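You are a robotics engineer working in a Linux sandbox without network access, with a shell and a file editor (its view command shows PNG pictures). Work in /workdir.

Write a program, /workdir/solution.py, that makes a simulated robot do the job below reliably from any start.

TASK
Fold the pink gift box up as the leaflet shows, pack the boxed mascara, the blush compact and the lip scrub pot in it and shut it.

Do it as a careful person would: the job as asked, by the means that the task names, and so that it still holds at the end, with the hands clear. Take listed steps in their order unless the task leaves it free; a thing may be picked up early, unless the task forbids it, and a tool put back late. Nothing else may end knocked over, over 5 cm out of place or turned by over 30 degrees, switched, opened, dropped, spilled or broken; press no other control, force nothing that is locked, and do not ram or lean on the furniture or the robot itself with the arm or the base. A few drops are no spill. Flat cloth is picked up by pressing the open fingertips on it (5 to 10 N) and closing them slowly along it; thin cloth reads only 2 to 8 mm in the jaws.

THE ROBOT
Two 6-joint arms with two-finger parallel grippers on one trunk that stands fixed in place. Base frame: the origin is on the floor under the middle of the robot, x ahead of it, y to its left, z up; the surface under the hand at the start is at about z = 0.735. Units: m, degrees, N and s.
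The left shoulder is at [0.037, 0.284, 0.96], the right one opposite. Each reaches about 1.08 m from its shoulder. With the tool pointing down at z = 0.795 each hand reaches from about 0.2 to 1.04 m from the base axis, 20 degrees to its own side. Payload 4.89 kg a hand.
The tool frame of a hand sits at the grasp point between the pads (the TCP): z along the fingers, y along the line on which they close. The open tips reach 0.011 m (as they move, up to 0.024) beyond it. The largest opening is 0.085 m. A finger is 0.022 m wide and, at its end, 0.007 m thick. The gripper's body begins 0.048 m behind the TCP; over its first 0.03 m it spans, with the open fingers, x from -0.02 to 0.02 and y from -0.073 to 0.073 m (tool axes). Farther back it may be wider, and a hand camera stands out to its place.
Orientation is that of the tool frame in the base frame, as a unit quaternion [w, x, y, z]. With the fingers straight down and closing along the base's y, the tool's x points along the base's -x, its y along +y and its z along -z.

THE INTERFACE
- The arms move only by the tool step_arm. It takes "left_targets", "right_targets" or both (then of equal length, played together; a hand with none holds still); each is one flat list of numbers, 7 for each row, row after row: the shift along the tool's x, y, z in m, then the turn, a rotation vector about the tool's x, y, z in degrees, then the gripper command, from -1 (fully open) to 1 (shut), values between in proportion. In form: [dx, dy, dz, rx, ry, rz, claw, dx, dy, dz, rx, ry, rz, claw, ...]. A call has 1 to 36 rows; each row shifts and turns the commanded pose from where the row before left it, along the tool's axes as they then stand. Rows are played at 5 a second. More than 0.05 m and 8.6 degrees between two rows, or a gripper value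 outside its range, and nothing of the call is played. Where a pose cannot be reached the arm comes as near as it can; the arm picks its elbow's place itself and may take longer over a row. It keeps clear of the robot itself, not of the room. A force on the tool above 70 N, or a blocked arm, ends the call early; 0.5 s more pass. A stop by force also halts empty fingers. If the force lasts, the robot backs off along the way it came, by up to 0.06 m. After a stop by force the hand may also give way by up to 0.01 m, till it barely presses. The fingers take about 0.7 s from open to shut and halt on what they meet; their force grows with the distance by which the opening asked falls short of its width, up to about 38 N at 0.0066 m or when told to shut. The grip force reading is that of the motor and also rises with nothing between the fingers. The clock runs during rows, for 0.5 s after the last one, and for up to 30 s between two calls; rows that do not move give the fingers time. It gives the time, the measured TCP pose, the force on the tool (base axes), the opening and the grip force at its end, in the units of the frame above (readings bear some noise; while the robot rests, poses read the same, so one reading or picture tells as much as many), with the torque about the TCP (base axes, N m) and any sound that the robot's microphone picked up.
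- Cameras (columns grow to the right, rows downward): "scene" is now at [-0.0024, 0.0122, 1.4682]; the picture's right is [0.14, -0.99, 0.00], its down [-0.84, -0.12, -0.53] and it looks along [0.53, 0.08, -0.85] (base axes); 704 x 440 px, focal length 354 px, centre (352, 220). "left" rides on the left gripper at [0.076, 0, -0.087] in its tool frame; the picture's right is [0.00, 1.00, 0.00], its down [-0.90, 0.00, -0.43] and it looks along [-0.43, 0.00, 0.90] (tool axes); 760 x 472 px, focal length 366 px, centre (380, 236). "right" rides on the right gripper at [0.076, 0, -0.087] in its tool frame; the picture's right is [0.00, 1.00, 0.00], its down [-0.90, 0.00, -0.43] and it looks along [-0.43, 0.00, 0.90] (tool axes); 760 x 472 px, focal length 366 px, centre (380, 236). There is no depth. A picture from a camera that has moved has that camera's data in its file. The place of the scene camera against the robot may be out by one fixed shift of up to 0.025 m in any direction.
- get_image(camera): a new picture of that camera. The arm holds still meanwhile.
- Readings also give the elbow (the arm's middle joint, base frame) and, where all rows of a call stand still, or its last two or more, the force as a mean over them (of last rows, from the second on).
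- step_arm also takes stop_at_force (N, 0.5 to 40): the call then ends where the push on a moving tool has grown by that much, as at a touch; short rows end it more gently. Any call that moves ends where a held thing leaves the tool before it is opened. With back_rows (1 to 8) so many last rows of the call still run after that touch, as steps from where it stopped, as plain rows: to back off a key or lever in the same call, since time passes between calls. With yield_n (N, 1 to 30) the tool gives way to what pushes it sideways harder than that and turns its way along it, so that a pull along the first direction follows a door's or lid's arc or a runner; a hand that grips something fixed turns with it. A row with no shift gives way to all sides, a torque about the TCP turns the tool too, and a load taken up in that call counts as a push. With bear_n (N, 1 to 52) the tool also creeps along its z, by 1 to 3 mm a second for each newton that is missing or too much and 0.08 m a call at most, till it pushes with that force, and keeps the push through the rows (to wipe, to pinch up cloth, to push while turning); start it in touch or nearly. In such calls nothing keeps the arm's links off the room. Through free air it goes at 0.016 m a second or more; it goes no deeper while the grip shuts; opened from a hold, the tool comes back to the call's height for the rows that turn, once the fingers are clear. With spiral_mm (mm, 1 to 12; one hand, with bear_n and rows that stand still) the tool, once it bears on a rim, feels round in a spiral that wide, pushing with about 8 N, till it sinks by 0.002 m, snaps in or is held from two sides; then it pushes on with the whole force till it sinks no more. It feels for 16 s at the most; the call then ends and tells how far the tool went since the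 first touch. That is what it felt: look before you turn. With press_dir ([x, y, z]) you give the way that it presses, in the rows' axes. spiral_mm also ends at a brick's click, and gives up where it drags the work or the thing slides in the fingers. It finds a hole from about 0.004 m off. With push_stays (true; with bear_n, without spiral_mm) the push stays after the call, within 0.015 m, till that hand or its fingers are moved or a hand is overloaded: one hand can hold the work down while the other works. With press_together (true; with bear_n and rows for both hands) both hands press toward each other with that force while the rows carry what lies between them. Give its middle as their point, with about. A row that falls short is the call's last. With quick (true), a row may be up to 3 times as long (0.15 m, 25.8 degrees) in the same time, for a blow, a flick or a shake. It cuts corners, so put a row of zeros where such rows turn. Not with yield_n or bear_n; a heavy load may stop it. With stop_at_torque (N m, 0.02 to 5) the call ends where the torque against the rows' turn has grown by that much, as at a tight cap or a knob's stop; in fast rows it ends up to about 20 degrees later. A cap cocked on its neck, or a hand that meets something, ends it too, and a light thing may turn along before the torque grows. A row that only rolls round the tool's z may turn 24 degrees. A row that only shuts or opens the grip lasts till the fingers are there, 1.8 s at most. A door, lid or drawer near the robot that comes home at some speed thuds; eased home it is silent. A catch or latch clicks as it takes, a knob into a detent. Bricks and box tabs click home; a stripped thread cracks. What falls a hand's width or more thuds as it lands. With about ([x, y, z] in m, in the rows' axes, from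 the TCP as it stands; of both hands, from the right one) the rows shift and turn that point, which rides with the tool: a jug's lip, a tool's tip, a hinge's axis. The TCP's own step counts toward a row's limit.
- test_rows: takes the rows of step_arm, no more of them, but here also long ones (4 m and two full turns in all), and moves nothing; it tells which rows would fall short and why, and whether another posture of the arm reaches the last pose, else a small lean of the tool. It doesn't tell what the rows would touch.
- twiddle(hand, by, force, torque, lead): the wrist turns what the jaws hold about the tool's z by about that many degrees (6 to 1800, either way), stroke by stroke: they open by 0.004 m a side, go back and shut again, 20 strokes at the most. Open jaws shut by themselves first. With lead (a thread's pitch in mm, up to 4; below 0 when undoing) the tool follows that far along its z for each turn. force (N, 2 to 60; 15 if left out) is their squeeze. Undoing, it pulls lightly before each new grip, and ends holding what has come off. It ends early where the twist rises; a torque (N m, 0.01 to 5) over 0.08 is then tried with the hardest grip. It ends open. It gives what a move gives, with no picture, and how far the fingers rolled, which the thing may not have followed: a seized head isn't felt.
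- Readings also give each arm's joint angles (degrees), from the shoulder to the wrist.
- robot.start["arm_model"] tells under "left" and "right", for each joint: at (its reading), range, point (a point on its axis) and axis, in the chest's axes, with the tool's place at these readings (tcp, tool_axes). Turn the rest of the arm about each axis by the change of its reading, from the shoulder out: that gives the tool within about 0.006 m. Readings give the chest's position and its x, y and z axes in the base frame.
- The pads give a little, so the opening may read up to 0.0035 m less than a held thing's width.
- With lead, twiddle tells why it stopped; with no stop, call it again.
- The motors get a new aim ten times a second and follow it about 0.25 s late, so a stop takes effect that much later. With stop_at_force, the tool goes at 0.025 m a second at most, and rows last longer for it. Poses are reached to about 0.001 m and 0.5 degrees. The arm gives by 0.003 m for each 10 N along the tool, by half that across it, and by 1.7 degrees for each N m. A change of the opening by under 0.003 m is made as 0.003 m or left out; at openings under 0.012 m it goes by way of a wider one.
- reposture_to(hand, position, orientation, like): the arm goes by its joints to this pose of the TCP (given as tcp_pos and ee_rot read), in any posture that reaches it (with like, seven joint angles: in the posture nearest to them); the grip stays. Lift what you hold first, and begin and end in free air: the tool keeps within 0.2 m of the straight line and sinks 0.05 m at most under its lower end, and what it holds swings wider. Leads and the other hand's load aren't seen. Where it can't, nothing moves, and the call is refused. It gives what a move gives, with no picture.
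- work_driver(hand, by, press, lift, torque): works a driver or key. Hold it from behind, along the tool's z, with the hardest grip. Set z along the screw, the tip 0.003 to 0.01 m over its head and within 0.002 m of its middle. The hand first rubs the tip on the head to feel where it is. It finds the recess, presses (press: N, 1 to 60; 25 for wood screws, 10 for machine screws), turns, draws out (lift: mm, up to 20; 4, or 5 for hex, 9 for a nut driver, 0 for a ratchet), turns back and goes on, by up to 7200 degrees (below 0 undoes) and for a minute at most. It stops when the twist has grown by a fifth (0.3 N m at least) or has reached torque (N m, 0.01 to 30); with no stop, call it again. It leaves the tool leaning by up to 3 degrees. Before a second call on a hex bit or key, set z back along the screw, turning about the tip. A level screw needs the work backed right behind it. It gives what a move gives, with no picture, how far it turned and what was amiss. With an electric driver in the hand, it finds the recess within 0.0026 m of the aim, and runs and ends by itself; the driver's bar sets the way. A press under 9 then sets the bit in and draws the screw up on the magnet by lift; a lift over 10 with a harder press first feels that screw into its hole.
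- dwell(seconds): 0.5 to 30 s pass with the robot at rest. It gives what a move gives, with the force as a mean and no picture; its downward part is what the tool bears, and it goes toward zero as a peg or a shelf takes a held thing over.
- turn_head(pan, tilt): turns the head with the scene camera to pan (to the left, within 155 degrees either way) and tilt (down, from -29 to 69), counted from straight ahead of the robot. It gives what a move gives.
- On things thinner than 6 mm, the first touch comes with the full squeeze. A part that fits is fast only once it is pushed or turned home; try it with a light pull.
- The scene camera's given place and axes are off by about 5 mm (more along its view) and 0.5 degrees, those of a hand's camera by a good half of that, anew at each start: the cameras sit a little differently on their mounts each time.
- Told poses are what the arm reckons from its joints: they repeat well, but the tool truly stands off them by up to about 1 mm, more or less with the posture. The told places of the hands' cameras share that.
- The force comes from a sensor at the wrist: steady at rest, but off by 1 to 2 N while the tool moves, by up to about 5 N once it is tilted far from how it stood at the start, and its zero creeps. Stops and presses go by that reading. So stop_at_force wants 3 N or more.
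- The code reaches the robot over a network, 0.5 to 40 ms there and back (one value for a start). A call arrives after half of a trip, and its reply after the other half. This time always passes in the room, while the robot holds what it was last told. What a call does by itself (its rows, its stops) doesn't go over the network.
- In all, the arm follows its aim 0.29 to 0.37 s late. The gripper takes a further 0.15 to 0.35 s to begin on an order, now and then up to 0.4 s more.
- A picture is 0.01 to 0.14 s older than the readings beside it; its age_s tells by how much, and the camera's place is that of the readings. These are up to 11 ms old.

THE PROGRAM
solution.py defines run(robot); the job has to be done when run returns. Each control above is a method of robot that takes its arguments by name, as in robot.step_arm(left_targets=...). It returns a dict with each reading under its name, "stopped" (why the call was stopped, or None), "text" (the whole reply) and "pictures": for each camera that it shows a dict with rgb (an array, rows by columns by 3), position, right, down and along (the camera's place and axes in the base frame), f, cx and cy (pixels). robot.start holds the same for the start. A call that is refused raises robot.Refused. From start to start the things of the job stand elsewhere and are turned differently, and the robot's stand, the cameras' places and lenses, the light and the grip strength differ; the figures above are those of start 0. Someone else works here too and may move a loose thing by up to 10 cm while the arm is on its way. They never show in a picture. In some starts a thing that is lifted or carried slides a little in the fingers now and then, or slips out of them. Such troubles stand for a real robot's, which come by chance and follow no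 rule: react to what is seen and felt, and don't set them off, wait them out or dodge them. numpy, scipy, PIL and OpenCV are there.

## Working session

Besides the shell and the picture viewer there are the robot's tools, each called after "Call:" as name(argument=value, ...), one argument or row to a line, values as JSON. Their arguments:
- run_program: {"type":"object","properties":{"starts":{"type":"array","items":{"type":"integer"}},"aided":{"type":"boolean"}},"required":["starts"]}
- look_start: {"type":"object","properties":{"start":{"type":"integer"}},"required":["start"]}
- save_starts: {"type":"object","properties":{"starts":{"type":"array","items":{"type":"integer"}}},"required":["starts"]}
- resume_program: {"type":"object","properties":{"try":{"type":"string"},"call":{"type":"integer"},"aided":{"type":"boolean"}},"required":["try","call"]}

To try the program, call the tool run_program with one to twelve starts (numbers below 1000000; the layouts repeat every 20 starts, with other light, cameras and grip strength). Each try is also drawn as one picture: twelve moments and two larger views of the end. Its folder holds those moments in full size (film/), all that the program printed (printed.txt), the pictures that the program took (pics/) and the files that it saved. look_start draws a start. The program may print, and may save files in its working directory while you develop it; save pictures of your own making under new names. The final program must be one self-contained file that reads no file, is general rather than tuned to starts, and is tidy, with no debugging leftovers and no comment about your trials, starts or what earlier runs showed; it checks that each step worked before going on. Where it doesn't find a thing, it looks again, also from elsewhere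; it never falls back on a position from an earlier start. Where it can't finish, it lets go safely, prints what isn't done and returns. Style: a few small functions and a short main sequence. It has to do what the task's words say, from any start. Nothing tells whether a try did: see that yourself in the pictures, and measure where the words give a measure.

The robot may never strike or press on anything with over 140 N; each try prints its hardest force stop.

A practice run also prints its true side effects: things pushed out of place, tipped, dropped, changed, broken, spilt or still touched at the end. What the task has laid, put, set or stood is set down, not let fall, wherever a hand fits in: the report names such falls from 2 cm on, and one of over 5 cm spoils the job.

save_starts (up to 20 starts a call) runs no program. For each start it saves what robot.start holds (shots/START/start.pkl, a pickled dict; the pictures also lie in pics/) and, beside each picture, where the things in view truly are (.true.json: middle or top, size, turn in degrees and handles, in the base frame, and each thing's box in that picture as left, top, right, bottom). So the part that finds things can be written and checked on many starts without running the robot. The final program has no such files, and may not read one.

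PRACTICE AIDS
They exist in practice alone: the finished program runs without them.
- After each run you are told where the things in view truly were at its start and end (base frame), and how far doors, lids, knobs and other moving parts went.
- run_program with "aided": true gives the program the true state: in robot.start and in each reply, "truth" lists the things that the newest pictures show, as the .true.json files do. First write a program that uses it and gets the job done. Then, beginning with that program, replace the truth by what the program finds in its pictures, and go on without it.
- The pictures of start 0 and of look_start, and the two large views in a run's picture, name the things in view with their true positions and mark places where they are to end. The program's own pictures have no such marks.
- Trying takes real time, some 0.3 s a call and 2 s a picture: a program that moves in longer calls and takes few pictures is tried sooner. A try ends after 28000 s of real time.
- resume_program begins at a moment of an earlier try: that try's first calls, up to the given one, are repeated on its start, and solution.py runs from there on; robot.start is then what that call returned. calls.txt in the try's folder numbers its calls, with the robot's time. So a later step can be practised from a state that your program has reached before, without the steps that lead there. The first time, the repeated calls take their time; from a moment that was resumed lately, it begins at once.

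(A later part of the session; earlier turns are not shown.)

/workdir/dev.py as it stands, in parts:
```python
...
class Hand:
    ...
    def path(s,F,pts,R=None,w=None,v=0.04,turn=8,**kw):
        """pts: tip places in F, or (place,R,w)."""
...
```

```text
truly, at the end (base frame, m): pink gift box middle [0.386, 0.004, 0.736], turned 2.0 degrees; pink gift box inside top [0.386, 0.006, 0.738], turned 2.0 degrees; pink gift box lid middle [0.385, 0.011, 0.785], turned to 92.6 degrees (shut 90.0, open 0.0); pink gift box back wall middle [0.383, 0.072, 0.761], turned to 87.5 degrees (shut 90.0, open 0.0); pink gift box wall top middle [0.388, -0.059, 0.785], turned to 93.9 degrees (shut 90.0, open 0.0); pink gift box right lid wing middle [0.462, 0.011, 0.767], turned to 99.3 degrees (shut 90.0, open 0.0); pink gift box right back ear middle [0.439, 0.07, 0.76], turned to 89.5 degrees (shut 90.0, open 0.0); pink gift box right side middle [0.469, 0.007, 0.761], turned to 91.4 degrees (shut 90.0, open 0.0); pink gift box left back ear middle [0.327, 0.066, 0.761], turned to 89.4 degrees (shut 90.0, open 0.0); pink gift box lid flap middle [0.388, -0.051, 0.765], turned to 87.0 degrees (shut 90.0, open 0.0); pink gift box left lid wing middle [0.309, 0.006, 0.767], turned to 100.7 degrees (shut 90.0, open 0.0); pink gift box inner wall middle [0.388, -0.055, 0.761], turned to 85.2 degrees (shut 90.0, open 0.0); pink gift box front wall middle [0.388, -0.063, 0.761], turned to 89.4 degrees (shut 90.0, open 0.0); pink gift box right front ear middle [0.442, -0.057, 0.76], turned to 89.6 degrees (shut 90.0, open 0.0); pink gift box left side middle [0.302, 0.001, 0.761], turned to 90.0 degrees (shut 90.0, open 0.0); pink gift box left front ear middle [0.333, -0.061,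 0.761], turned to 89.6 degrees (shut 90.0, open 0.0)
truly, parts that move: pink gift box right front ear turns from 90 (shut) to 0 (open) degrees: -0 at the start, -76.8 to 155 on the way, 89.6 at the end; pink gift box right side turns from 90 (shut) to 0 (open) degrees: -0 at the start, -0 to 160.3 on the way, 91.4 at the end; pink gift box front wall turns from 90 (shut) to 0 (open) degrees: -0 at the start, -0 to 90.6 on the way, 89.4 at the end; pink gift box wall top turns from 90 (shut) to 0 (open) degrees: -0 at the start, -0 to 97.9 on the way, 93.9 at the end; pink gift box right back ear turns from 90 (shut) to 0 (open) degrees: 0 at the start, -76.8 to 152.6 on the way, 89.5 at the end; pink gift box inner wall turns from 90 (shut) to 0 (open) degrees: 0 at the start, 0 to 108.8 on the way, 85.2 at the end; pink gift box back wall turns from 90 (shut) to 0 (open) degrees: -0 at the start, -0 to 90.5 on the way, 87.5 at the end; pink gift box left front ear turns from 90 (shut) to 0 (open) degrees: -0 at the start, -76.9 to 153.5 on the way, 89.6 at the end
packing the blush compact: the fingers met something over the blush compact

start 204: the program ran to its end; ended at 1147 s after 659 calls; force stops 0; side effects: none; picture: runs/082_start204/film.png
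truly, at the start (base frame, m): pink gift box middle [0.496, 0.27, 0.736], turned 0.0 degrees; boxed mascara middle [0.467, -0.092, 0.749], turned -24.0 degrees; pink gift box inside top [0.496, 0.272, 0.738], turned 0.0 degrees; blush compact middle [0.42, -0.153, 0.748], turned -41.0 degrees; lip scrub pot middle [0.407, -0.231, 0.749], turned -20.0 degrees; spares tray middle [0.43, -0.161, 0.743], turned -29.0 degrees; pink gift box right lid wing middle [0.594, 0.45, 0.736], turned to 0.0 degrees (shut 90.0, open 0.0); pink gift box right back ear middle [0.604, 0.361, 0.736], turned to 0.0 degrees (shut 90.0, open 0.0); pink gift box lid middle [0.496, 0.447, 0.736], turned to -0.0 degrees (shut 90.0, open 0.0); pink gift box back wall middle [0.496, 0.361, 0.736], turned to -0.0 degrees (shut 90.0, open 0.0); pink gift box inner wall middle [0.496, 0.123, 0.736], turned to -0.0 degrees (shut 90.0, open 0.0); pink gift box right side middle [0.604, 0.27, 0.736], turned to -0.0 degrees (shut 90.0, open 0.0); pink gift box lid flap middle [0.496, 0.529, 0.736], turned to 0.0 degrees (shut 90.0, open 0.0); pink gift box wall top middle [0.496, 0.151, 0.736], turned to -0.0 degrees (shut 90.0, open 0.0); gift box leaflet middle [0.785, 0.156, 0.868], turned -84.0 degrees; pink gift box front wall middle [0.496, 0.179, 0.736], turned to -0.0 degrees (shut 90.0, open 0.0)
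truly, at the end (base frame, m): pink gift box middle [0.494, 0.203, 0.736], turned 2.0 degrees; pink gift box inside top [0.493, 0.205, 0.738], turned 2.0 degrees; pink gift box lid middle [0.493, 0.21, 0.785], turned to 93.1 degrees (shut 90.0, open 0.0); pink gift box back wall middle [0.491, 0.271, 0.761], turned to 87.5 degrees (shut 90.0, open 0.0); pink gift box wall top middle [0.496, 0.14, 0.785], turned to 93.8 degrees (shut 90.0, open 0.0); pink gift box right back ear middle [0.547, 0.269, 0.76], turned to 89.5 degrees (shut 90.0, open 0.0); pink gift box right lid wing middle [0.57, 0.21, 0.767], turned to 98.6 degrees (shut 90.0, open 0.0); pink gift box right side middle [0.577, 0.206, 0.761], turned to 91.5 degrees (shut 90.0, open 0.0); pink gift box left back ear middle [0.435, 0.265, 0.76], turned to 89.5 degrees (shut 90.0, open 0.0); pink gift box left lid wing middle [0.417, 0.205, 0.767], turned to 98.6 degrees (shut 90.0, open 0.0); pink gift box lid flap middle [0.495, 0.148, 0.764], turned to 86.5 degrees (shut 90.0, open 0.0); pink gift box inner wall middle [0.496, 0.144, 0.761], turned to 85.3 degrees (shut 90.0, open 0.0); pink gift box front wall middle [0.496, 0.136, 0.761], turned to 89.5 degrees (shut 90.0, open 0.0); pink gift box left side middle [0.41, 0.2, 0.761], turned to 91.5 degrees (shut 90.0, open 0.0); pink gift box right front ear middle [0.55, 0.142, 0.76], turned to 89.6 degrees (shut 90.0, open 0.0); pink gift box left front ear middle [0.442, 0.138, 0.76], turned to 89.6 degrees (shut 90.0, open 0.0)
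truly, parts that move: pink gift box right lid wing turns from 90 (shut) to 0 (open) degrees: 0 at the start, 0 to 166.5 on the way, 98.6 at the end; pink gift box right back ear turns from 90 (shut) to 0 (open) degrees: 0 at the start, -75.6 to 152 on the way, 89.5 at the end; pink gift box lid turns from 90 (shut) to 0 (open) degrees: -0 at the start, -0.9 to 95.4 on the way, 93.1 at the end; pink gift box back wall turns from 90 (shut) to 0 (open) degrees: -0 at the start, -0 to 90.5 on the way, 87.5 at the end; pink gift box inner wall turns from 90 (shut) to 0 (open) degrees: -0 at the start, -0 to 109.6 on the way, 85.3 at the end; pink gift box right side turns from 90 (shut) to 0 (open) degrees: -0 at the start, -0 to 160 on the way, 91.5 at the end; pink gift box lid flap turns from 90 (shut) to 0 (open) degrees: 0 at the start, -2.7 to 131.7 on the way, 86.5 at the end; pink gift box wall top turns from 90 (shut) to 0 (open) degrees: -0 at the start, -0 to 97.8 on the way, 93.8 at the end

start 206: the program ran to its end; ended at 1025 s after 572 calls; force stops 0; side effects: none; picture: runs/082_start206/film.png
truly, at the start (base frame, m): pink gift box middle [0.394, 0.101, 0.736], turned -9.0 degrees; boxed mascara middle [0.302, -0.2, 0.749], turned 16.0 degrees; pink gift box inside top [0.394, 0.103, 0.738], turned -9.0 degrees; blush compact middle [0.305, -0.277, 0.748], turned -1.0 degrees; lip scrub pot middle [0.345, -0.345, 0.749], turned 20.0 degrees; gift box leaflet middle [0.706, 0.096, 0.868], turned -93.0 degrees; pink gift box right front ear middle [0.487, -0.007, 0.736], turned to -0.0 degrees (shut 90.0, open 0.0); pink gift box right side middle [0.501, 0.084, 0.736], turned to -0.0 degrees (shut 90.0, open 0.0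); folded shorts middle [0.394, -0.745, 0.759], turned -89.0 degrees; folded shorts middle [0.387, -0.748, 0.743], turned -91.0 degrees; pink gift box front wall middle [0.38, 0.011, 0.736], turned to -0.0 degrees (shut 90.0, open 0.0); pink gift box right back ear middle [0.515, 0.174, 0.736], turned to 0.0 degrees (shut 90.0, open 0.0); pink gift box wall top middle [0.375, -0.017, 0.736], turned to -0.0 degrees (shut 90.0, open 0.0); pink gift box inner wall middle [0.371, -0.044, 0.736], turned to 0.0 degrees (shut 90.0, open 0.0); spares tray middle [0.317, -0.277, 0.743], turned 11.0 degrees; pink gift box back wall middle [0.408, 0.191, 0.736], turned to -0.0 degrees (shut 90.0, open 0.0)
truly, at the end (base frame, m): pink gift box middle [0.403, 0.106, 0.736], turned 1.0 degrees; pink gift box inside top [0.403, 0.107, 0.738], turned 1.0 degrees; pink gift box lid middle [0.403, 0.113, 0.785], turned to 93.2 degrees (shut 90.0, open 0.0); pink gift box back wall middle [0.403, 0.173, 0.761], turned to 87.5 degrees (shut 90.0, open 0.0); pink gift box wall top middle [0.404, 0.042, 0.785], turned to 91.4 degrees (shut 90.0, open 0.0); pink gift box right back ear middle [0.458, 0.17, 0.76], turned to 89.7 degrees (shut 90.0, open 0.0); pink gift box right lid wing middle [0.481, 0.111, 0.767], turned to 97.0 degrees (shut 90.0, open 0.0); pink gift box right side middle [0.487, 0.107, 0.761], turned to 91.4 degrees (shut 90.0, open 0.0); pink gift box left back ear middle [0.346, 0.168, 0.761], turned to 89.4 degrees (shut 90.0, open 0.0); pink gift box left lid wing middle [0.327, 0.109, 0.767], turned to 100.1 degrees (shut 90.0, open 0.0); pink gift box lid flap middle [0.404, 0.05, 0.764], turned to 86.5 degrees (shut 90.0, open 0.0); pink gift box inner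 wall middle [0.404, 0.046, 0.761], turned to 87.7 degrees (shut 90.0, open 0.0); pink gift box front wall middle [0.404, 0.039, 0.761], turned to 89.4 degrees (shut 90.0, open 0.0); pink gift box right front ear middle [0.459, 0.043, 0.76], turned to 89.6 degrees (shut 90.0, open 0.0); pink gift box left side middle [0.319, 0.104, 0.761], turned to 89.9 degrees (shut 90.0, open 0.0); pink gift box left front ear middle [0.35, 0.041, 0.761], turned to 89.6 degrees (shut 90.0, open 0.0)
truly, parts that move: pink gift box right front ear turns from 90 (shut) to 0 (open) degrees: -0 at the start, -77.7 to 153.1 on the way, 89.6 at the end; pink gift box right side turns from 90 (shut) to 0 (open) degrees: -0 at the start, -0 to 160.6 on the way, 91.4 at the end; pink gift box front wall turns from 90 (shut) to 0 (open) degrees: -0 at the start, -0 to 90.6 on the way, 89.4 at the end; pink gift box right back ear turns from 90 (shut) to 0 (open) degrees: 0 at the start, -77.6 to 154.5 on the way, 89.7 at the end; pink gift box wall top turns from 90 (shut) to 0 (open) degrees: -0 at the start, -0 to 97.4 on the way, 91.4 at the end; pink gift box inner wall turns from 90 (shut) to 0 (open) degrees: 0 at the start, 0 to 110 on the way, 87.7 at the end; pink gift box back wall turns from 90 (shut) to 0 (open) degrees: -0 at the start, -0 to 90 on the way, 87.5 at the end; pink gift box left front ear turns from 90 (shut) to 0 (open) degrees: -0 at the start, -76.3 to 151.2 on the way, 89.6 at the end
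packing the boxed mascara: the fingers met something over the boxed mascara
packing the blush compact: stopped in row 5 (right hand): the held thing left the tool; the commanded pose is now the measured one

start 211: the program ran to its end; ended at 982 s after 535 calls; force stops 0; side effects: none; picture: runs/082_start211/film.png
truly, at the start (base frame, m): pink gift box middle [0.42, 0.099, 0.736], turned -2.0 degrees; boxed mascara middle [0.481, -0.282, 0.749], turned -125.0 degrees; pink gift box inside top [0.42, 0.101, 0.738], turned -2.0 degrees; blush compact middle [0.43, -0.224, 0.748], turned -142.0 degrees; lip scrub pot middle [0.357, -0.196, 0.749], turned -121.0 degrees; gift box leaflet middle [0.751, 0.043, 0.868], turned -81.0 degrees; pink gift box right side middle [0.529, 0.096, 0.736], turned to -0.0 degrees (shut 90.0, open 0.0); pink gift box right back ear middle [0.531, 0.186, 0.736], turned to 0.0 degrees (shut 90.0, open 0.0); pink gift box right front ear middle [0.526, 0.003, 0.736], turned to -0.0 degrees (shut 90.0, open 0.0); pink gift box back wall middle [0.423, 0.19, 0.736], turned to -0.0 degrees (shut 90.0, open 0.0); pink gift box right lid wing middle [0.524, 0.276, 0.736], turned to 0.0 degrees (shut 90.0, open 0.0); pink gift box front wall middle [0.417, 0.008, 0.736], turned to -0.0 degrees (shut 90.0, open 0.0); spares tray middle [0.421, -0.232, 0.743], turned -130.0 degrees; pink gift box wall top middle [0.417, -0.02, 0.736], turned to -0.0 degrees (shut 90.0, open 0.0); pink gift box lid middle [0.426, 0.276, 0.736], turned to -0.0 degrees (shut 90.0, open 0.0); pink gift box inner wall middle [0.416, -0.047, 0.736], turned to 0.0 degrees (shut 90.0, open 0.0)
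truly, at the end (base frame, m): pink gift box middle [0.436, 0.124, 0.736], turned -1.0 degrees; pink gift box inside top [0.436, 0.125, 0.738], turned -1.0 degrees; pink gift box lid middle [0.437, 0.131, 0.785], turned to 92.6 degrees (shut 90.0, open 0.0); pink gift box back wall middle [0.438, 0.191, 0.761], turned to 87.5 degrees (shut 90.0, open 0.0); pink gift box wall top middle [0.435, 0.06, 0.785], turned to 92.6 degrees (shut 90.0, open 0.0); pink gift box right back ear middle [0.494, 0.186, 0.761], turned to 89.4 degrees (shut 90.0, open 0.0); pink gift box right lid wing middle [0.513, 0.126, 0.767], turned to 99.2 degrees (shut 90.0, open 0.0); pink gift box left back ear middle [0.382, 0.189, 0.761], turned to 89.6 degrees (shut 90.0, open 0.0); pink gift box right side middle [0.52, 0.122, 0.761], turned to 90.0 degrees (shut 90.0, open 0.0); pink gift box left lid wing middle [0.359, 0.13, 0.767], turned to 97.2 degrees (shut 90.0, open 0.0); pink gift box lid flap middle [0.435, 0.069, 0.765], turned to 87.0 degrees (shut 90.0, open 0.0); pink gift box inner wall middle [0.435, 0.064, 0.761], turned to 86.5 degrees (shut 90.0, open 0.0); pink gift box left side middle [0.352, 0.126, 0.761], turned to 90.0 degrees (shut 90.0, open 0.0); pink gift box front wall middle [0.435, 0.057, 0.761], turned to 89.4 degrees (shut 90.0, open 0.0); pink gift box right front ear middle [0.49, 0.059, 0.761], turned to 89.6 degrees (shut 90.0, open 0.0); pink gift box left front ear middle [0.38, 0.062, 0.761], turned to 89.6 degrees (shut 90.0, open 0.0)
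truly, parts that move: pink gift box right side turns from 90 (shut) to 0 (open) degrees: -0 at the start, -0 to 160.4 on the way, 90 at the end; pink gift box right back ear turns from 90 (shut) to 0 (open) degrees: 0 at the start, -77 to 151.9 on the way, 89.4 at the end; pink gift box right front ear turns from 90 (shut) to 0 (open) degrees: -0 at the start, -77 to 149.9 on the way, 89.6 at the end; pink gift box back wall turns from 90 (shut) to 0 (open) degrees: -0 at the start, -0 to 90.5 on the way, 87.5 at the end; pink gift box right lid wing turns from 90 (shut) to 0 (open) degrees: 0 at the start, 0 to 166.8 on the way, 99.2 at the end; pink gift box front wall turns from 90 (shut) to 0 (open) degrees: -0 at the start, -0 to 90.6 on the way, 89.4 at the end; pink gift box wall top turns from 90 (shut) to 0 (open) degrees: -0 at the start, -0 to 97.5 on the way, 92.6 at the end; pink gift box lid turns from 90 (shut) to 0 (open) degrees: -0 at the start, -1.4 to 92.6 on the way, 92.6 at the end

start 213: the program ran to its end; ended at 1027 s after 590 calls; force stops 0; side effects: none; picture: runs/082_start213/film.png
truly, at the start (base frame, m): pink gift box middle [0.483, 0.083, 0.736], turned -1.0 degrees; boxed mascara middle [0.41, -0.311, 0.749], turned -160.0 degrees; pink gift box inside top [0.483, 0.085, 0.738], turned -1.0 degrees; blush compact middle [0.402, -0.235, 0.748], turned -177.0 degrees; lip scrub pot middle [0.358, -0.17, 0.749], turned -156.0 degrees; gift box leaflet middle [0.755, 0.06, 0.868], turned -85.0 degrees; pink gift box right side middle [0.591, 0.081, 0.736], turned to -0.0 degrees (shut 90.0, open 0.0); pink gift box right back ear middle [0.593, 0.172, 0.736], turned to 0.0 degrees (shut 90.0, open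 0.0); pink gift box right front ear middle [0.589, -0.011, 0.736], turned to -0.0 degrees (shut 90.0, open 0.0); pink gift box back wall middle [0.485, 0.175, 0.736], turned to -0.0 degrees (shut 90.0, open 0.0); pink gift box right lid wing middle [0.585, 0.261, 0.736], turned to 0.0 degrees (shut 90.0, open 0.0); pink gift box front wall middle [0.481, -0.008, 0.736], turned to -0.0 degrees (shut 90.0, open 0.0); pink gift box wall top middle [0.48, -0.036, 0.736], turned to -0.0 degrees (shut 90.0, open 0.0); pink gift box inner wall middle [0.48, -0.063, 0.736], turned to -0.0 degrees (shut 90.0, open 0.0); pink gift box lid middle [0.487, 0.261, 0.736], turned to -0.0 degrees (shut 90.0, open 0.0); pink gift box left side middle [0.374, 0.086, 0.736], turned to -0.0 degrees (shut 90.0, open 0.0)
truly, at the end (base frame, m): pink gift box middle [0.489, 0.103, 0.736], turned 0.0 degrees; pink gift box inside top [0.489, 0.105, 0.738], turned 0.0 degrees; pink gift box lid middle [0.489, 0.11, 0.785], turned to 92.6 degrees (shut 90.0, open 0.0); pink gift box back wall middle [0.489, 0.171, 0.761], turned to 87.5 degrees (shut 90.0, open 0.0); pink gift box wall top middle [0.489, 0.04, 0.785], turned to 93.8 degrees (shut 90.0, open 0.0); pink gift box right back ear middle [0.545, 0.167, 0.761], turned to 89.4 degrees (shut 90.0, open 0.0); pink gift box right lid wing middle [0.566, 0.107, 0.767], turned to 99.0 degrees (shut 90.0, open 0.0); pink gift box left back ear middle [0.433, 0.167, 0.761], turned to 89.4 degrees (shut 90.0, open 0.0); pink gift box right side middle [0.573, 0.103, 0.761], turned to 90.0 degrees (shut 90.0, open 0.0); pink gift box left lid wing middle [0.412, 0.107, 0.767], turned to 97.4 degrees (shut 90.0, open 0.0); pink gift box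 lid flap middle [0.489, 0.048, 0.765], turned to 87.0 degrees (shut 90.0, open 0.0); pink gift box inner wall middle [0.489, 0.043, 0.761], turned to 85.3 degrees (shut 90.0, open 0.0); pink gift box front wall middle [0.489, 0.036, 0.761], turned to 89.4 degrees (shut 90.0, open 0.0); pink gift box left side middle [0.405, 0.103, 0.761], turned to 90.1 degrees (shut 90.0, open 0.0); pink gift box right front ear middle [0.544, 0.04, 0.761], turned to 89.6 degrees (shut 90.0, open 0.0); pink gift box left front ear middle [0.434, 0.04, 0.761], turned to 89.6 degrees (shut 90.0, open 0.0)
truly, parts that move: pink gift box right side turns from 90 (shut) to 0 (open) degrees: -0 at the start, -0 to 160.3 on the way, 90 at the end; pink gift box right back ear turns from 90 (shut) to 0 (open) degrees: 0 at the start, -76.8 to 151.6 on the way, 89.4 at the end; pink gift box right front ear turns from 90 (shut) to 0 (open) degrees: -0 at the start, -76.8 to 149.8 on the way, 89.6 at the end; pink gift box back wall turns from 90 (shut) to 0 (open) degrees: -0 at the start, -0 to 90.5 on the way, 87.5 at the end; pink gift box right lid wing turns from 90 (shut) to 0 (open) degrees: 0 at the start, 0 to 166.6 on the way, 99 at the end; pink gift box front wall turns from 90 (shut) to 0 (open) degrees: -0 at the start, -0 to 90.6 on the way, 89.4 at the end; pink gift box wall top turns from 90 (shut) to 0 (open) degrees: -0 at the start, -0 to 97.3 on the way, 93.8 at the end; pink gift box inner wall turns from 90 (shut) to 0 (open) degrees: -0 at the start, -0 to 108.8 on the way, 85.3 at the end

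start 215: the program ran to its end; ended at 1002 s after 565 calls; force stops 0; side effects: none; picture: runs/082_start215/film.png
truly, at the start (base frame, m): pink gift box middle [0.507, 0.179, 0.736], turned 33.0 degrees; boxed mascara middle [0.532, -0.254, 0.749], turned -175.0 degrees; pink gift box inside top [0.506, 0.18, 0.738], turned 33.0 degrees; blush compact middle [0.543, -0.178, 0.748], turned 168.0 degrees; lip scrub pot middle [0.517, -0.104, 0.749], turned -171.0 degrees; gift box leaflet middle [0.816, 0.1, 0.868], turned -109.0 degrees; pink gift box right side middle [0.598, 0.238, 0.736], turned to -0.0 degrees (shut 90.0, open 0.0); spares tray middle [0.531, -0.176, 0.743], turned -180.0 degrees; pink gift box right front ear middle [0.648, 0.161, 0.736], turned to -0.0 degrees (shut 90.0, open 0.0); pink gift box right back ear middle [0.548, 0.314, 0.736], turned to 0.0 degrees (shut 90.0, open 0.0); pink gift box right lid wing middle [0.49, 0.383, 0.736], turned to 0.0 degrees (shut 90.0, open 0.0); pink gift box front wall middle [0.557, 0.102, 0.736], turned to -0.0 degrees (shut 90.0, open 0.0); pink gift box back wall middle [0.457, 0.255, 0.736], turned to -0.0 degrees (shut 90.0, open 0.0); pink gift box wall top middle [0.572, 0.079, 0.736], turned to -0.0 degrees (shut 90.0, open 0.0); pink gift box inner wall middle [0.587, 0.056, 0.736], turned to 0.0 degrees (shut 90.0, open 0.0); pink gift box left front ear middle [0.467, 0.042, 0.736], turned to -0.0 degrees (shut 90.0, open 0.0)
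truly, at the end (base frame, m): pink gift box middle [0.523, 0.185, 0.736], turned 2.0 degrees; pink gift box inside top [0.523, 0.186, 0.738], turned 2.0 degrees; pink gift box lid middle [0.523, 0.192, 0.785], turned to 92.8 degrees (shut 90.0, open 0.0); pink gift box back wall middle [0.521, 0.252, 0.761], turned to 87.5 degrees (shut 90.0, open 0.0); pink gift box wall top middle [0.526, 0.121, 0.785], turned to 91.8 degrees (shut 90.0, open 0.0); pink gift box right back ear middle [0.577, 0.25, 0.76], turned to 90.0 degrees (shut 90.0, open 0.0); pink gift box right lid wing middle [0.6, 0.192, 0.767], turned to 98.8 degrees (shut 90.0, open 0.0); pink gift box right side middle [0.607, 0.188, 0.761], turned to 91.5 degrees (shut 90.0, open 0.0); pink gift box left back ear middle [0.464, 0.246, 0.761], turned to 89.4 degrees (shut 90.0, open 0.0); pink gift box left lid wing middle [0.447, 0.186, 0.767], turned to 100.9 degrees (shut 90.0, open 0.0); pink gift box lid flap middle [0.526, 0.129, 0.765], turned to 86.9 degrees (shut 90.0, open 0.0); pink gift box inner wall middle [0.526, 0.125, 0.761], turned to 87.4 degrees (shut 90.0, open 0.0); pink gift box front wall middle [0.526, 0.118, 0.761], turned to 89.4 degrees (shut 90.0, open 0.0); pink gift box left side middle [0.439, 0.181, 0.761], turned to 90.0 degrees (shut 90.0, open 0.0); pink gift box right front ear middle [0.58, 0.124, 0.76], turned to 89.6 degrees (shut 90.0, open 0.0); pink gift box left front ear middle [0.471, 0.119, 0.761], turned to 89.6 degrees (shut 90.0, open 0.0)
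truly, parts that move: pink gift box right side turns from 90 (shut) to 0 (open) degrees: -0 at the start, -0 to 159.9 on the way, 91.5 at the end; pink gift box right front ear turns from 90 (shut) to 0 (open) degrees: -0 at the start, -75.4 to 152.6 on the way, 89.6 at the end; pink gift box right back ear turns from 90 (shut) to 0 (open) degrees: 0 at the start, -75.4 to 154.8 on the way, 90 at the end; pink gift box right lid wing turns from 90 (shut) to 0 (open) degrees: 0 at the start, 0 to 166.3 on the way, 98.8 at the end; pink gift box front wall turns from 90 (shut) to 0 (open) degrees: -0 at the start, -0 to 90.5 on the way, 89.4 at the end; pink gift box back wall turns from 90 (shut) to 0 (open) degrees: -0 at the start, -0 to 90.5 on the way, 87.5 at the end; pink gift box wall top turns from 90 (shut) to 0 (open) degrees: -0 at the start, -0 to 97.7 on the way, 91.8 at the end; pink gift box inner wall turns from 90 (shut) to 0 (open) degrees: 0 at the start, 0 to 109.3 on the way, 87.4 at the end

start 217: the program ran to its end; ended at 1181 s after 676 calls; force stops 0; side effects: none; picture: runs/082_start217/film.png
truly, at the start (base frame, m): pink gift box middle [0.41, 0.139, 0.736], turned 17.0 degrees; boxed mascara middle [0.464, -0.153, 0.749], turned -97.0 degrees; pink gift box inside top [0.409, 0.141, 0.738], turned 17.0 degrees; blush compact middle [0.392, -0.126, 0.748], turned -114.0 degrees; lip scrub pot middle [0.314, -0.136, 0.749], turned -93.0 degrees; gift box leaflet middle [0.693, 0.144, 0.868], turned -74.0 degrees; pink gift box right side middle [0.514, 0.17, 0.736], turned to -0.0 degrees (shut 90.0, open 0.0); pink gift box right front ear middle [0.54, 0.082, 0.736], turned to -0.0 degrees (shut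 90.0, open 0.0); pink gift box right back ear middle [0.488, 0.257, 0.736], turned to 0.0 degrees (shut 90.0, open 0.0); pink gift box front wall middle [0.436, 0.052, 0.736], turned to -0.0 degrees (shut 90.0, open 0.0); pink gift box back wall middle [0.384, 0.227, 0.736], turned to -0.0 degrees (shut 90.0, open 0.0); pink gift box wall top middle [0.444, 0.025, 0.736], turned to -0.0 degrees (shut 90.0, open 0.0); pink gift box right lid wing middle [0.452, 0.34, 0.736], turned to 0.0 degrees (shut 90.0, open 0.0); pink gift box inner wall middle [0.452, -0.001, 0.736], turned to 0.0 degrees (shut 90.0, open 0.0); pink gift box lid middle [0.359, 0.309, 0.736], turned to -0.0 degrees (shut 90.0, open 0.0); pink gift box left side middle [0.306, 0.108, 0.736], turned to -0.0 degrees (shut 90.0, open 0.0)
truly, at the end (base frame, m): pink gift box middle [0.432, 0.204, 0.736], turned -2.0 degrees; pink gift box inside top [0.433, 0.205, 0.738], turned -2.0 degrees; pink gift box lid middle [0.433, 0.211, 0.785], turned to 92.7 degrees (shut 90.0, open 0.0); pink gift box back wall middle [0.434, 0.271, 0.761], turned to 87.5 degrees (shut 90.0, open 0.0); pink gift box wall top middle [0.431, 0.14, 0.785], turned to 93.8 degrees (shut 90.0, open 0.0); pink gift box right lid wing middle [0.509, 0.206, 0.767], turned to 98.7 degrees (shut 90.0, open 0.0); pink gift box right back ear middle [0.49, 0.266, 0.76], turned to 89.5 degrees (shut 90.0, open 0.0); pink gift box right side middle [0.516, 0.201, 0.761], turned to 91.5 degrees (shut 90.0, open 0.0); pink gift box left back ear middle [0.378, 0.269, 0.761], turned to 89.4 degrees (shut 90.0, open 0.0); pink gift box left lid wing middle [0.356, 0.21, 0.767], turned to 98.8 degrees (shut 90.0, open 0.0); pink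 gift box lid flap middle [0.431, 0.149, 0.765], turned to 86.9 degrees (shut 90.0, open 0.0); pink gift box inner wall middle [0.431, 0.144, 0.761], turned to 85.4 degrees (shut 90.0, open 0.0); pink gift box front wall middle [0.431, 0.137, 0.761], turned to 89.4 degrees (shut 90.0, open 0.0); pink gift box left side middle [0.349, 0.206, 0.761], turned to 90.0 degrees (shut 90.0, open 0.0); pink gift box right front ear middle [0.485, 0.139, 0.76], turned to 89.6 degrees (shut 90.0, open 0.0); pink gift box left front ear middle [0.376, 0.142, 0.761], turned to 89.6 degrees (shut 90.0, open 0.0)
truly, parts that move: pink gift box right side turns from 90 (shut) to 0 (open) degrees: -0 at the start, -0 to 160.4 on the way, 91.5 at the end; pink gift box right front ear turns from 90 (shut) to 0 (open) degrees: -0 at the start, -77.2 to 154.7 on the way, 89.6 at the end; pink gift box right back ear turns from 90 (shut) to 0 (open) degrees: 0 at the start, -77.2 to 153 on the way, 89.5 at the end; pink gift box front wall turns from 90 (shut) to 0 (open) degrees: -0 at the start, -0 to 90.6 on the way, 89.4 at the end; pink gift box back wall turns from 90 (shut) to 0 (open) degrees: -0 at the start, -0 to 90.5 on the way, 87.5 at the end; pink gift box wall top turns from 90 (shut) to 0 (open) degrees: -0 at the start, -0 to 98.1 on the way, 93.8 at the end; pink gift box right lid wing turns from 90 (shut) to 0 (open) degrees: 0 at the start, 0 to 165.9 on the way, 98.7 at the end; pink gift box inner wall turns from 90 (shut) to 0 (open) degrees: 0 at the start, 0 to 109.2 on the way, 85.4 at the end
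```

```bash
cd /workdir && ls runs/082_start208 && ls runs/082_start208/pics | tail -30 && ls runs/082_start208/film && tail -40 runs/082_start208/calls.txt | cut -c1-160
```

```text
calls.txt
film
film.png
pics
printed.txt
solution.py
499_left.json
499_left.png
519_right.json
519_right.png
522_right.json
522_right.png
525_right.json
525_right.png
537_right.json
537_right.png
540_right.json
540_right.png
557_right.json
557_right.png
560_right.json
560_right.png
563_right.json
563_right.png
580_right.json
580_right.png
583_right.json
583_right.png
586_right.json
586_right.png
603_right.json
603_right.png
606_right.json
606_right.png
629_right.json
629_right.png
00_0s.png
01_37s.png
02_79s.png
03_122s.png
04_176s.png
05_250s.png
06_346s.png
07_478s.png
08_662s.png
09_776s.png
10_909s.png
11_1040s.png
534 937.1 s test_rows
535 938.8 s step_arm
536 941.1 s step_arm
537 942.8 s step_arm
538 944.5 s step_arm
539 949.5 s step_arm
540 951.2 s step_arm
541 956.8 s step_arm
542 958.5 s step_arm
543 959.9 s step_arm
544 961.0 s step_arm
545 962.1 s step_arm
546 964.0 s step_arm
547 965.0 s dwell
548 965.0 s get_image
549 971.8 s step_arm
550 972.9 s dwell
551 972.9 s get_image
552 974.5 s step_arm
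553 976.4 s step_arm
554 978.5 s step_arm
555 981.2 s step_arm
556 989.1 s step_arm
557 992.0 s step_arm
558 998.6 s step_arm
559 1005.3 s step_arm
560 1006.8 s step_arm
561 1008.9 s step_arm
562 1012.4 s step_arm
563 1015.5 s step_arm
564 1024.0 s dwell
565 1027.3 s step_arm
566 1028.4 s step_arm
567 1030.7 s step_arm
568 1031.7 s step_arm
569 1034.4 s step_arm
570 1035.9 s step_arm
571 1039.1 s step_arm
572 1040.1 s dwell
573 1040.1 s get_image
```

View /workdir/runs/082_start208/film.png

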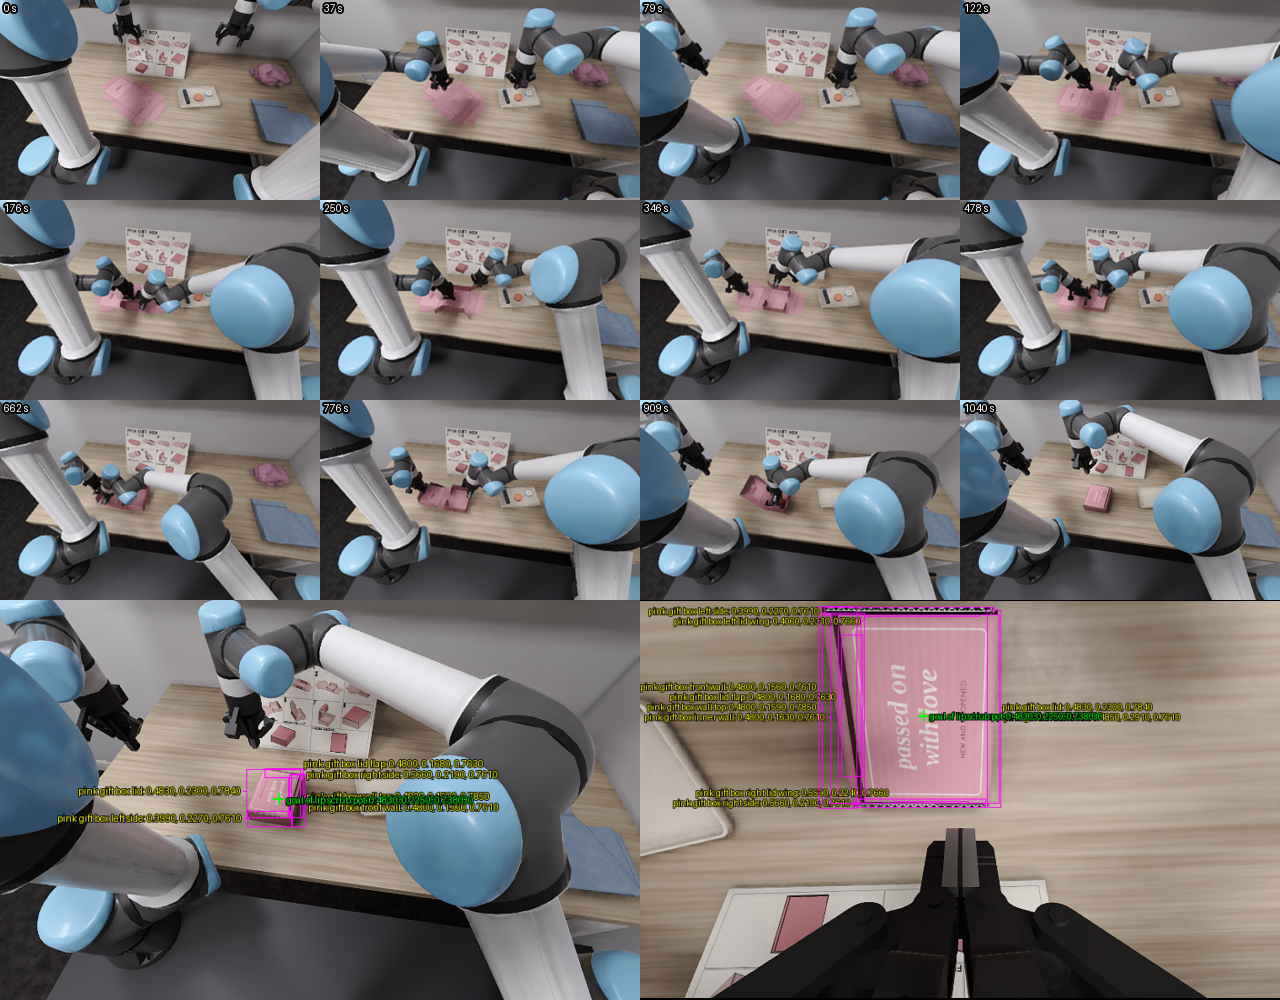

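```bash
cd /workdir && cat > mont.py <<'EOF'
import sys, glob, os
from PIL import Image, ImageDraw
run, back, out = sys.argv[1], int(sys.argv[2]), sys.argv[3]
dirs = sorted(glob.glob(f'runs/{run}_start*'))
W,H=456,283
M = Image.new('RGB',(W*3,H*((len(dirs)+2)//3)))
for i,d in enumerate(dirs):
    ps = sorted(glob.glob(d+'/pics/*.png'), key=lambda p:int(os.path.basename(p).split('_')[0]))
    im = Image.open(ps[-back]).convert('RGB').resize((W,H))
    ImageDraw.Draw(im).text((4,4), d.split('start')[1]+' '+os.path.basename(ps[-back]), fill=(255,255,0))
    M.paste(im,((i%3)*W,(i//3)*H))
M.save(out)
EOF
python mont.py 082 3 m082_packed.png; python mont.py 082 1 m082_end.png; for d in runs/082_start*; do echo "== $d"; cat $d/printed.txt; done
```

```text
== runs/082_start200
== runs/082_start202
== runs/082_start203
packing the blush compact: the fingers met something over the blush compact
== runs/082_start204
== runs/082_start206
packing the boxed mascara: the fingers met something over the boxed mascara
packing the blush compact: stopped in row 5 (right hand): the held thing left the tool; the commanded pose is now the measured one
== runs/082_start208
packing the boxed mascara: stopped in row 5 (right hand): the held thing left the tool; the commanded pose is now the measured one
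== runs/082_start209
packing the lip scrub pot: the lip scrub pot is not between the fingers
== runs/082_start211
== runs/082_start213
== runs/082_start215
== runs/082_start217
== runs/082_start219
packing the boxed mascara: the fingers met something over the boxed mascara
```

View /workdir/m082_packed.png

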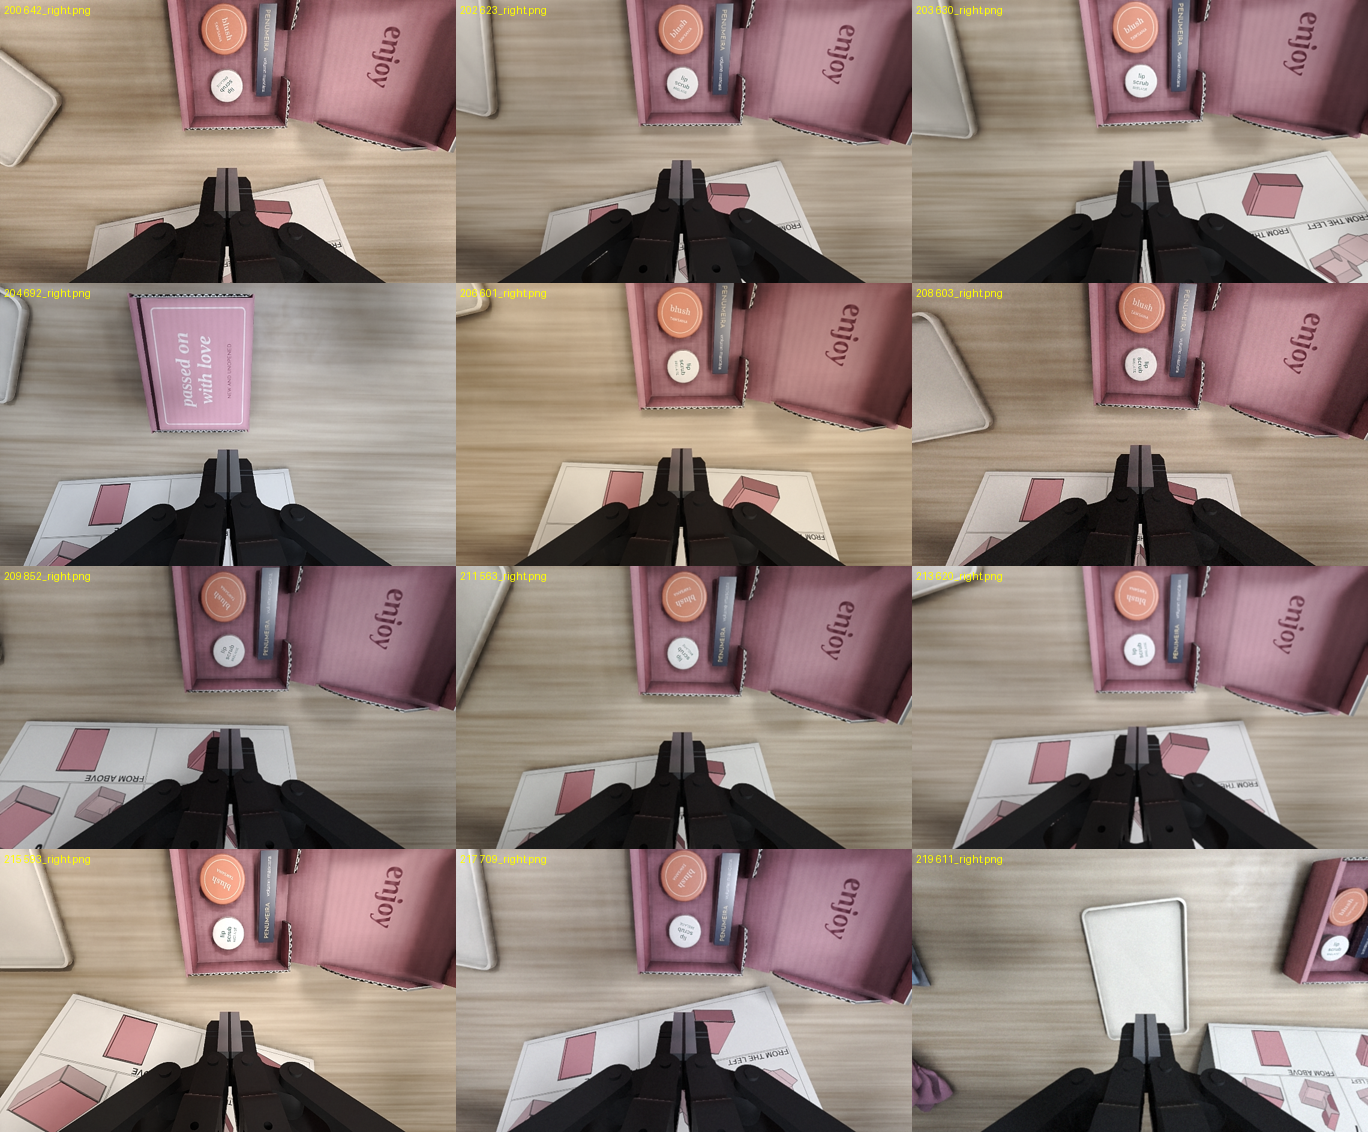

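View /workdir/m082_end.png

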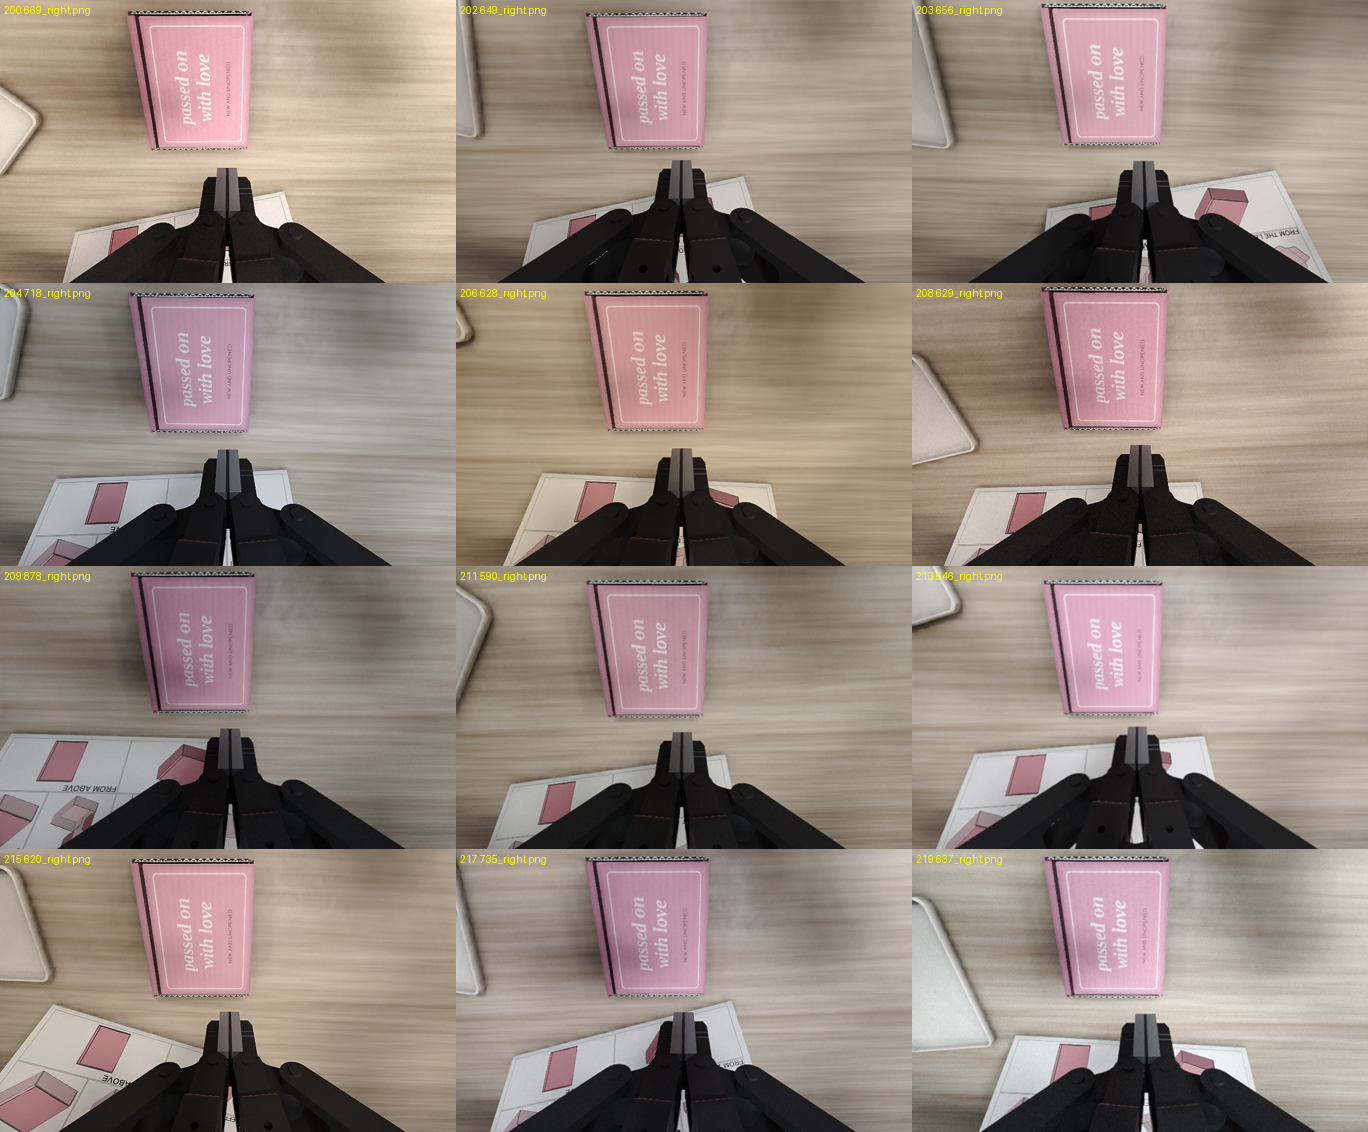

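```bash
cd /workdir && cat > strip.py <<'EOF'
import sys, glob, os
from PIL import Image, ImageDraw
d, n, out = sys.argv[1], int(sys.argv[2]), sys.argv[3]
ps = sorted(glob.glob(d+'/pics/*.png'), key=lambda p:int(os.path.basename(p).split('_')[0]))
skip = int(sys.argv[4]) if len(sys.argv)>4 else 0
ps = ps[len(ps)-n-skip:len(ps)-skip]
W,H=380,236
M = Image.new('RGB',(W*4,H*((len(ps)+3)//4)))
for i,p in enumerate(ps):
    im = Image.open(p).convert('RGB').resize((W,H))
    ImageDraw.Draw(im).text((4,4), os.path.basename(p), fill=(255,255,0))
    M.paste(im,((i%4)*W,(i//4)*H))
M.save(out)
EOF
python strip.py runs/082_start204 8 s204.png; python strip.py runs/082_start206 16 s206.png 2; cat mkstate.py expbase.py; cat off.py
```

```text
import sys
from off import *
for run in sys.argv[1:]:
    cams,a,b=calib(run)
    pickle.dump(dict(mounts=[(cams[h].mount,cams[h].table_colour) for h in ('left','right')],around=(a.tray.pose,a.leaflet.pose,a.edge)),open(f'runs/{run}/calib.pkl','wb'))
    print(run,b.pose.round(3),a.tray.pose.round(3),a.leaflet.pose.round(3),a.edge,[c.mount.round(3) for c in cams.values()])
def at_call(robot, run, step, call, opening=(0, 0)):
    job = Job(Spy(robot)); _job[:] = [job]
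    _load(job, pickle.load(open(f'/workdir/runs/{run}/states.pkl', 'rb'))[step]); job.robot.n = call
    lk = [l for l in pickle.load(open(f'/workdir/runs/{run}/looks.pkl', 'rb')) if l['n'] <= call][-1]
    job.box.put(*lk['after'][0]); job.box.angles.update(lk['after'][1]); job.box.loose = set(lk['before'][2])
    for h, o in zip((job.left, job.right), opening):
        h.opening = o; h.sync(); h.pressing = h.read('contact_force')[2] > 15
    return job

def from_final(robot, run, call, loose=()):
    job = Job(Spy(robot)); _job[:] = [job]; d = pickle.load(open(f'/workdir/runs/{run}/calib.pkl', 'rb')); job.robot.n = call
    job.around = a = Surroundings.__new__(Surroundings); a.tray, a.leaflet, a.edge = Frame(*d['around'][0]), Frame(*d['around'][1]), d['around'][2]
    job.places = {item.name: a.tray for item in ITEMS}
    for h, m in zip((job.left, job.right), d['mounts']):
        h.camera.mount, h.camera.table_colour = m; h.opening = 0 if h.read('gripper_width') < 0.002 else float(h.read('gripper_width')); h.sync(); h.pressing = h.read('contact_force')[2] > 15
    if not job.robot.truth or 'pink gift box' not in _lib.truth({'truth': job.robot.truth}): job.robot.get_image(camera='scene')
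    t = _lib.truth({'truth': job.robot.truth}); F = _dev.true_frame({'truth': job.robot.truth}); job.box.put(*F.o[:2], F.yaw)
    job.box.angles.update({k: float(t[v]) for k, v in _SH.items() if v in t and k in PANELS}); job.box.loose = set(loose)
    log('state', job.box.pose.round(3), {k: round(v) for k, v in job.box.angles.items()})
    return job
"""offline replay of the calibration of a final-build run"""
import os; os.environ['OMP_NUM_THREADS']='1'
from vis import *
def pics(run):
    calls=[l.split() for l in open(f'/workdir/runs/{run}/calls.txt')]; imgs=[int(c[0]) for c in calls if c[-1]=='get_image' and c[0].isdigit()]
    fs=sorted(glob.glob(f'/workdir/runs/{run}/pics/*.png'),key=lambda f:int(f.split('/')[-1].split('_')[0])); return list(zip(imgs,fs[-len(imgs):]))
def calib(run):
    P=pics(run); cams={'left':Camera(),'right':Camera()}; V=[View(picture(f),cams['left' if 'left' in f else 'right']) for n,f in P[:13]]
    b=Box(0.45,0.28,0); search_box(b,V[2],range(0,360,5)); fit_box(b,V[2:3]); fit_box(b,V[3:8],cams['left']); fit_box(b,V[8:13],cams['right'])
    return cams,Surroundings(V),b
```

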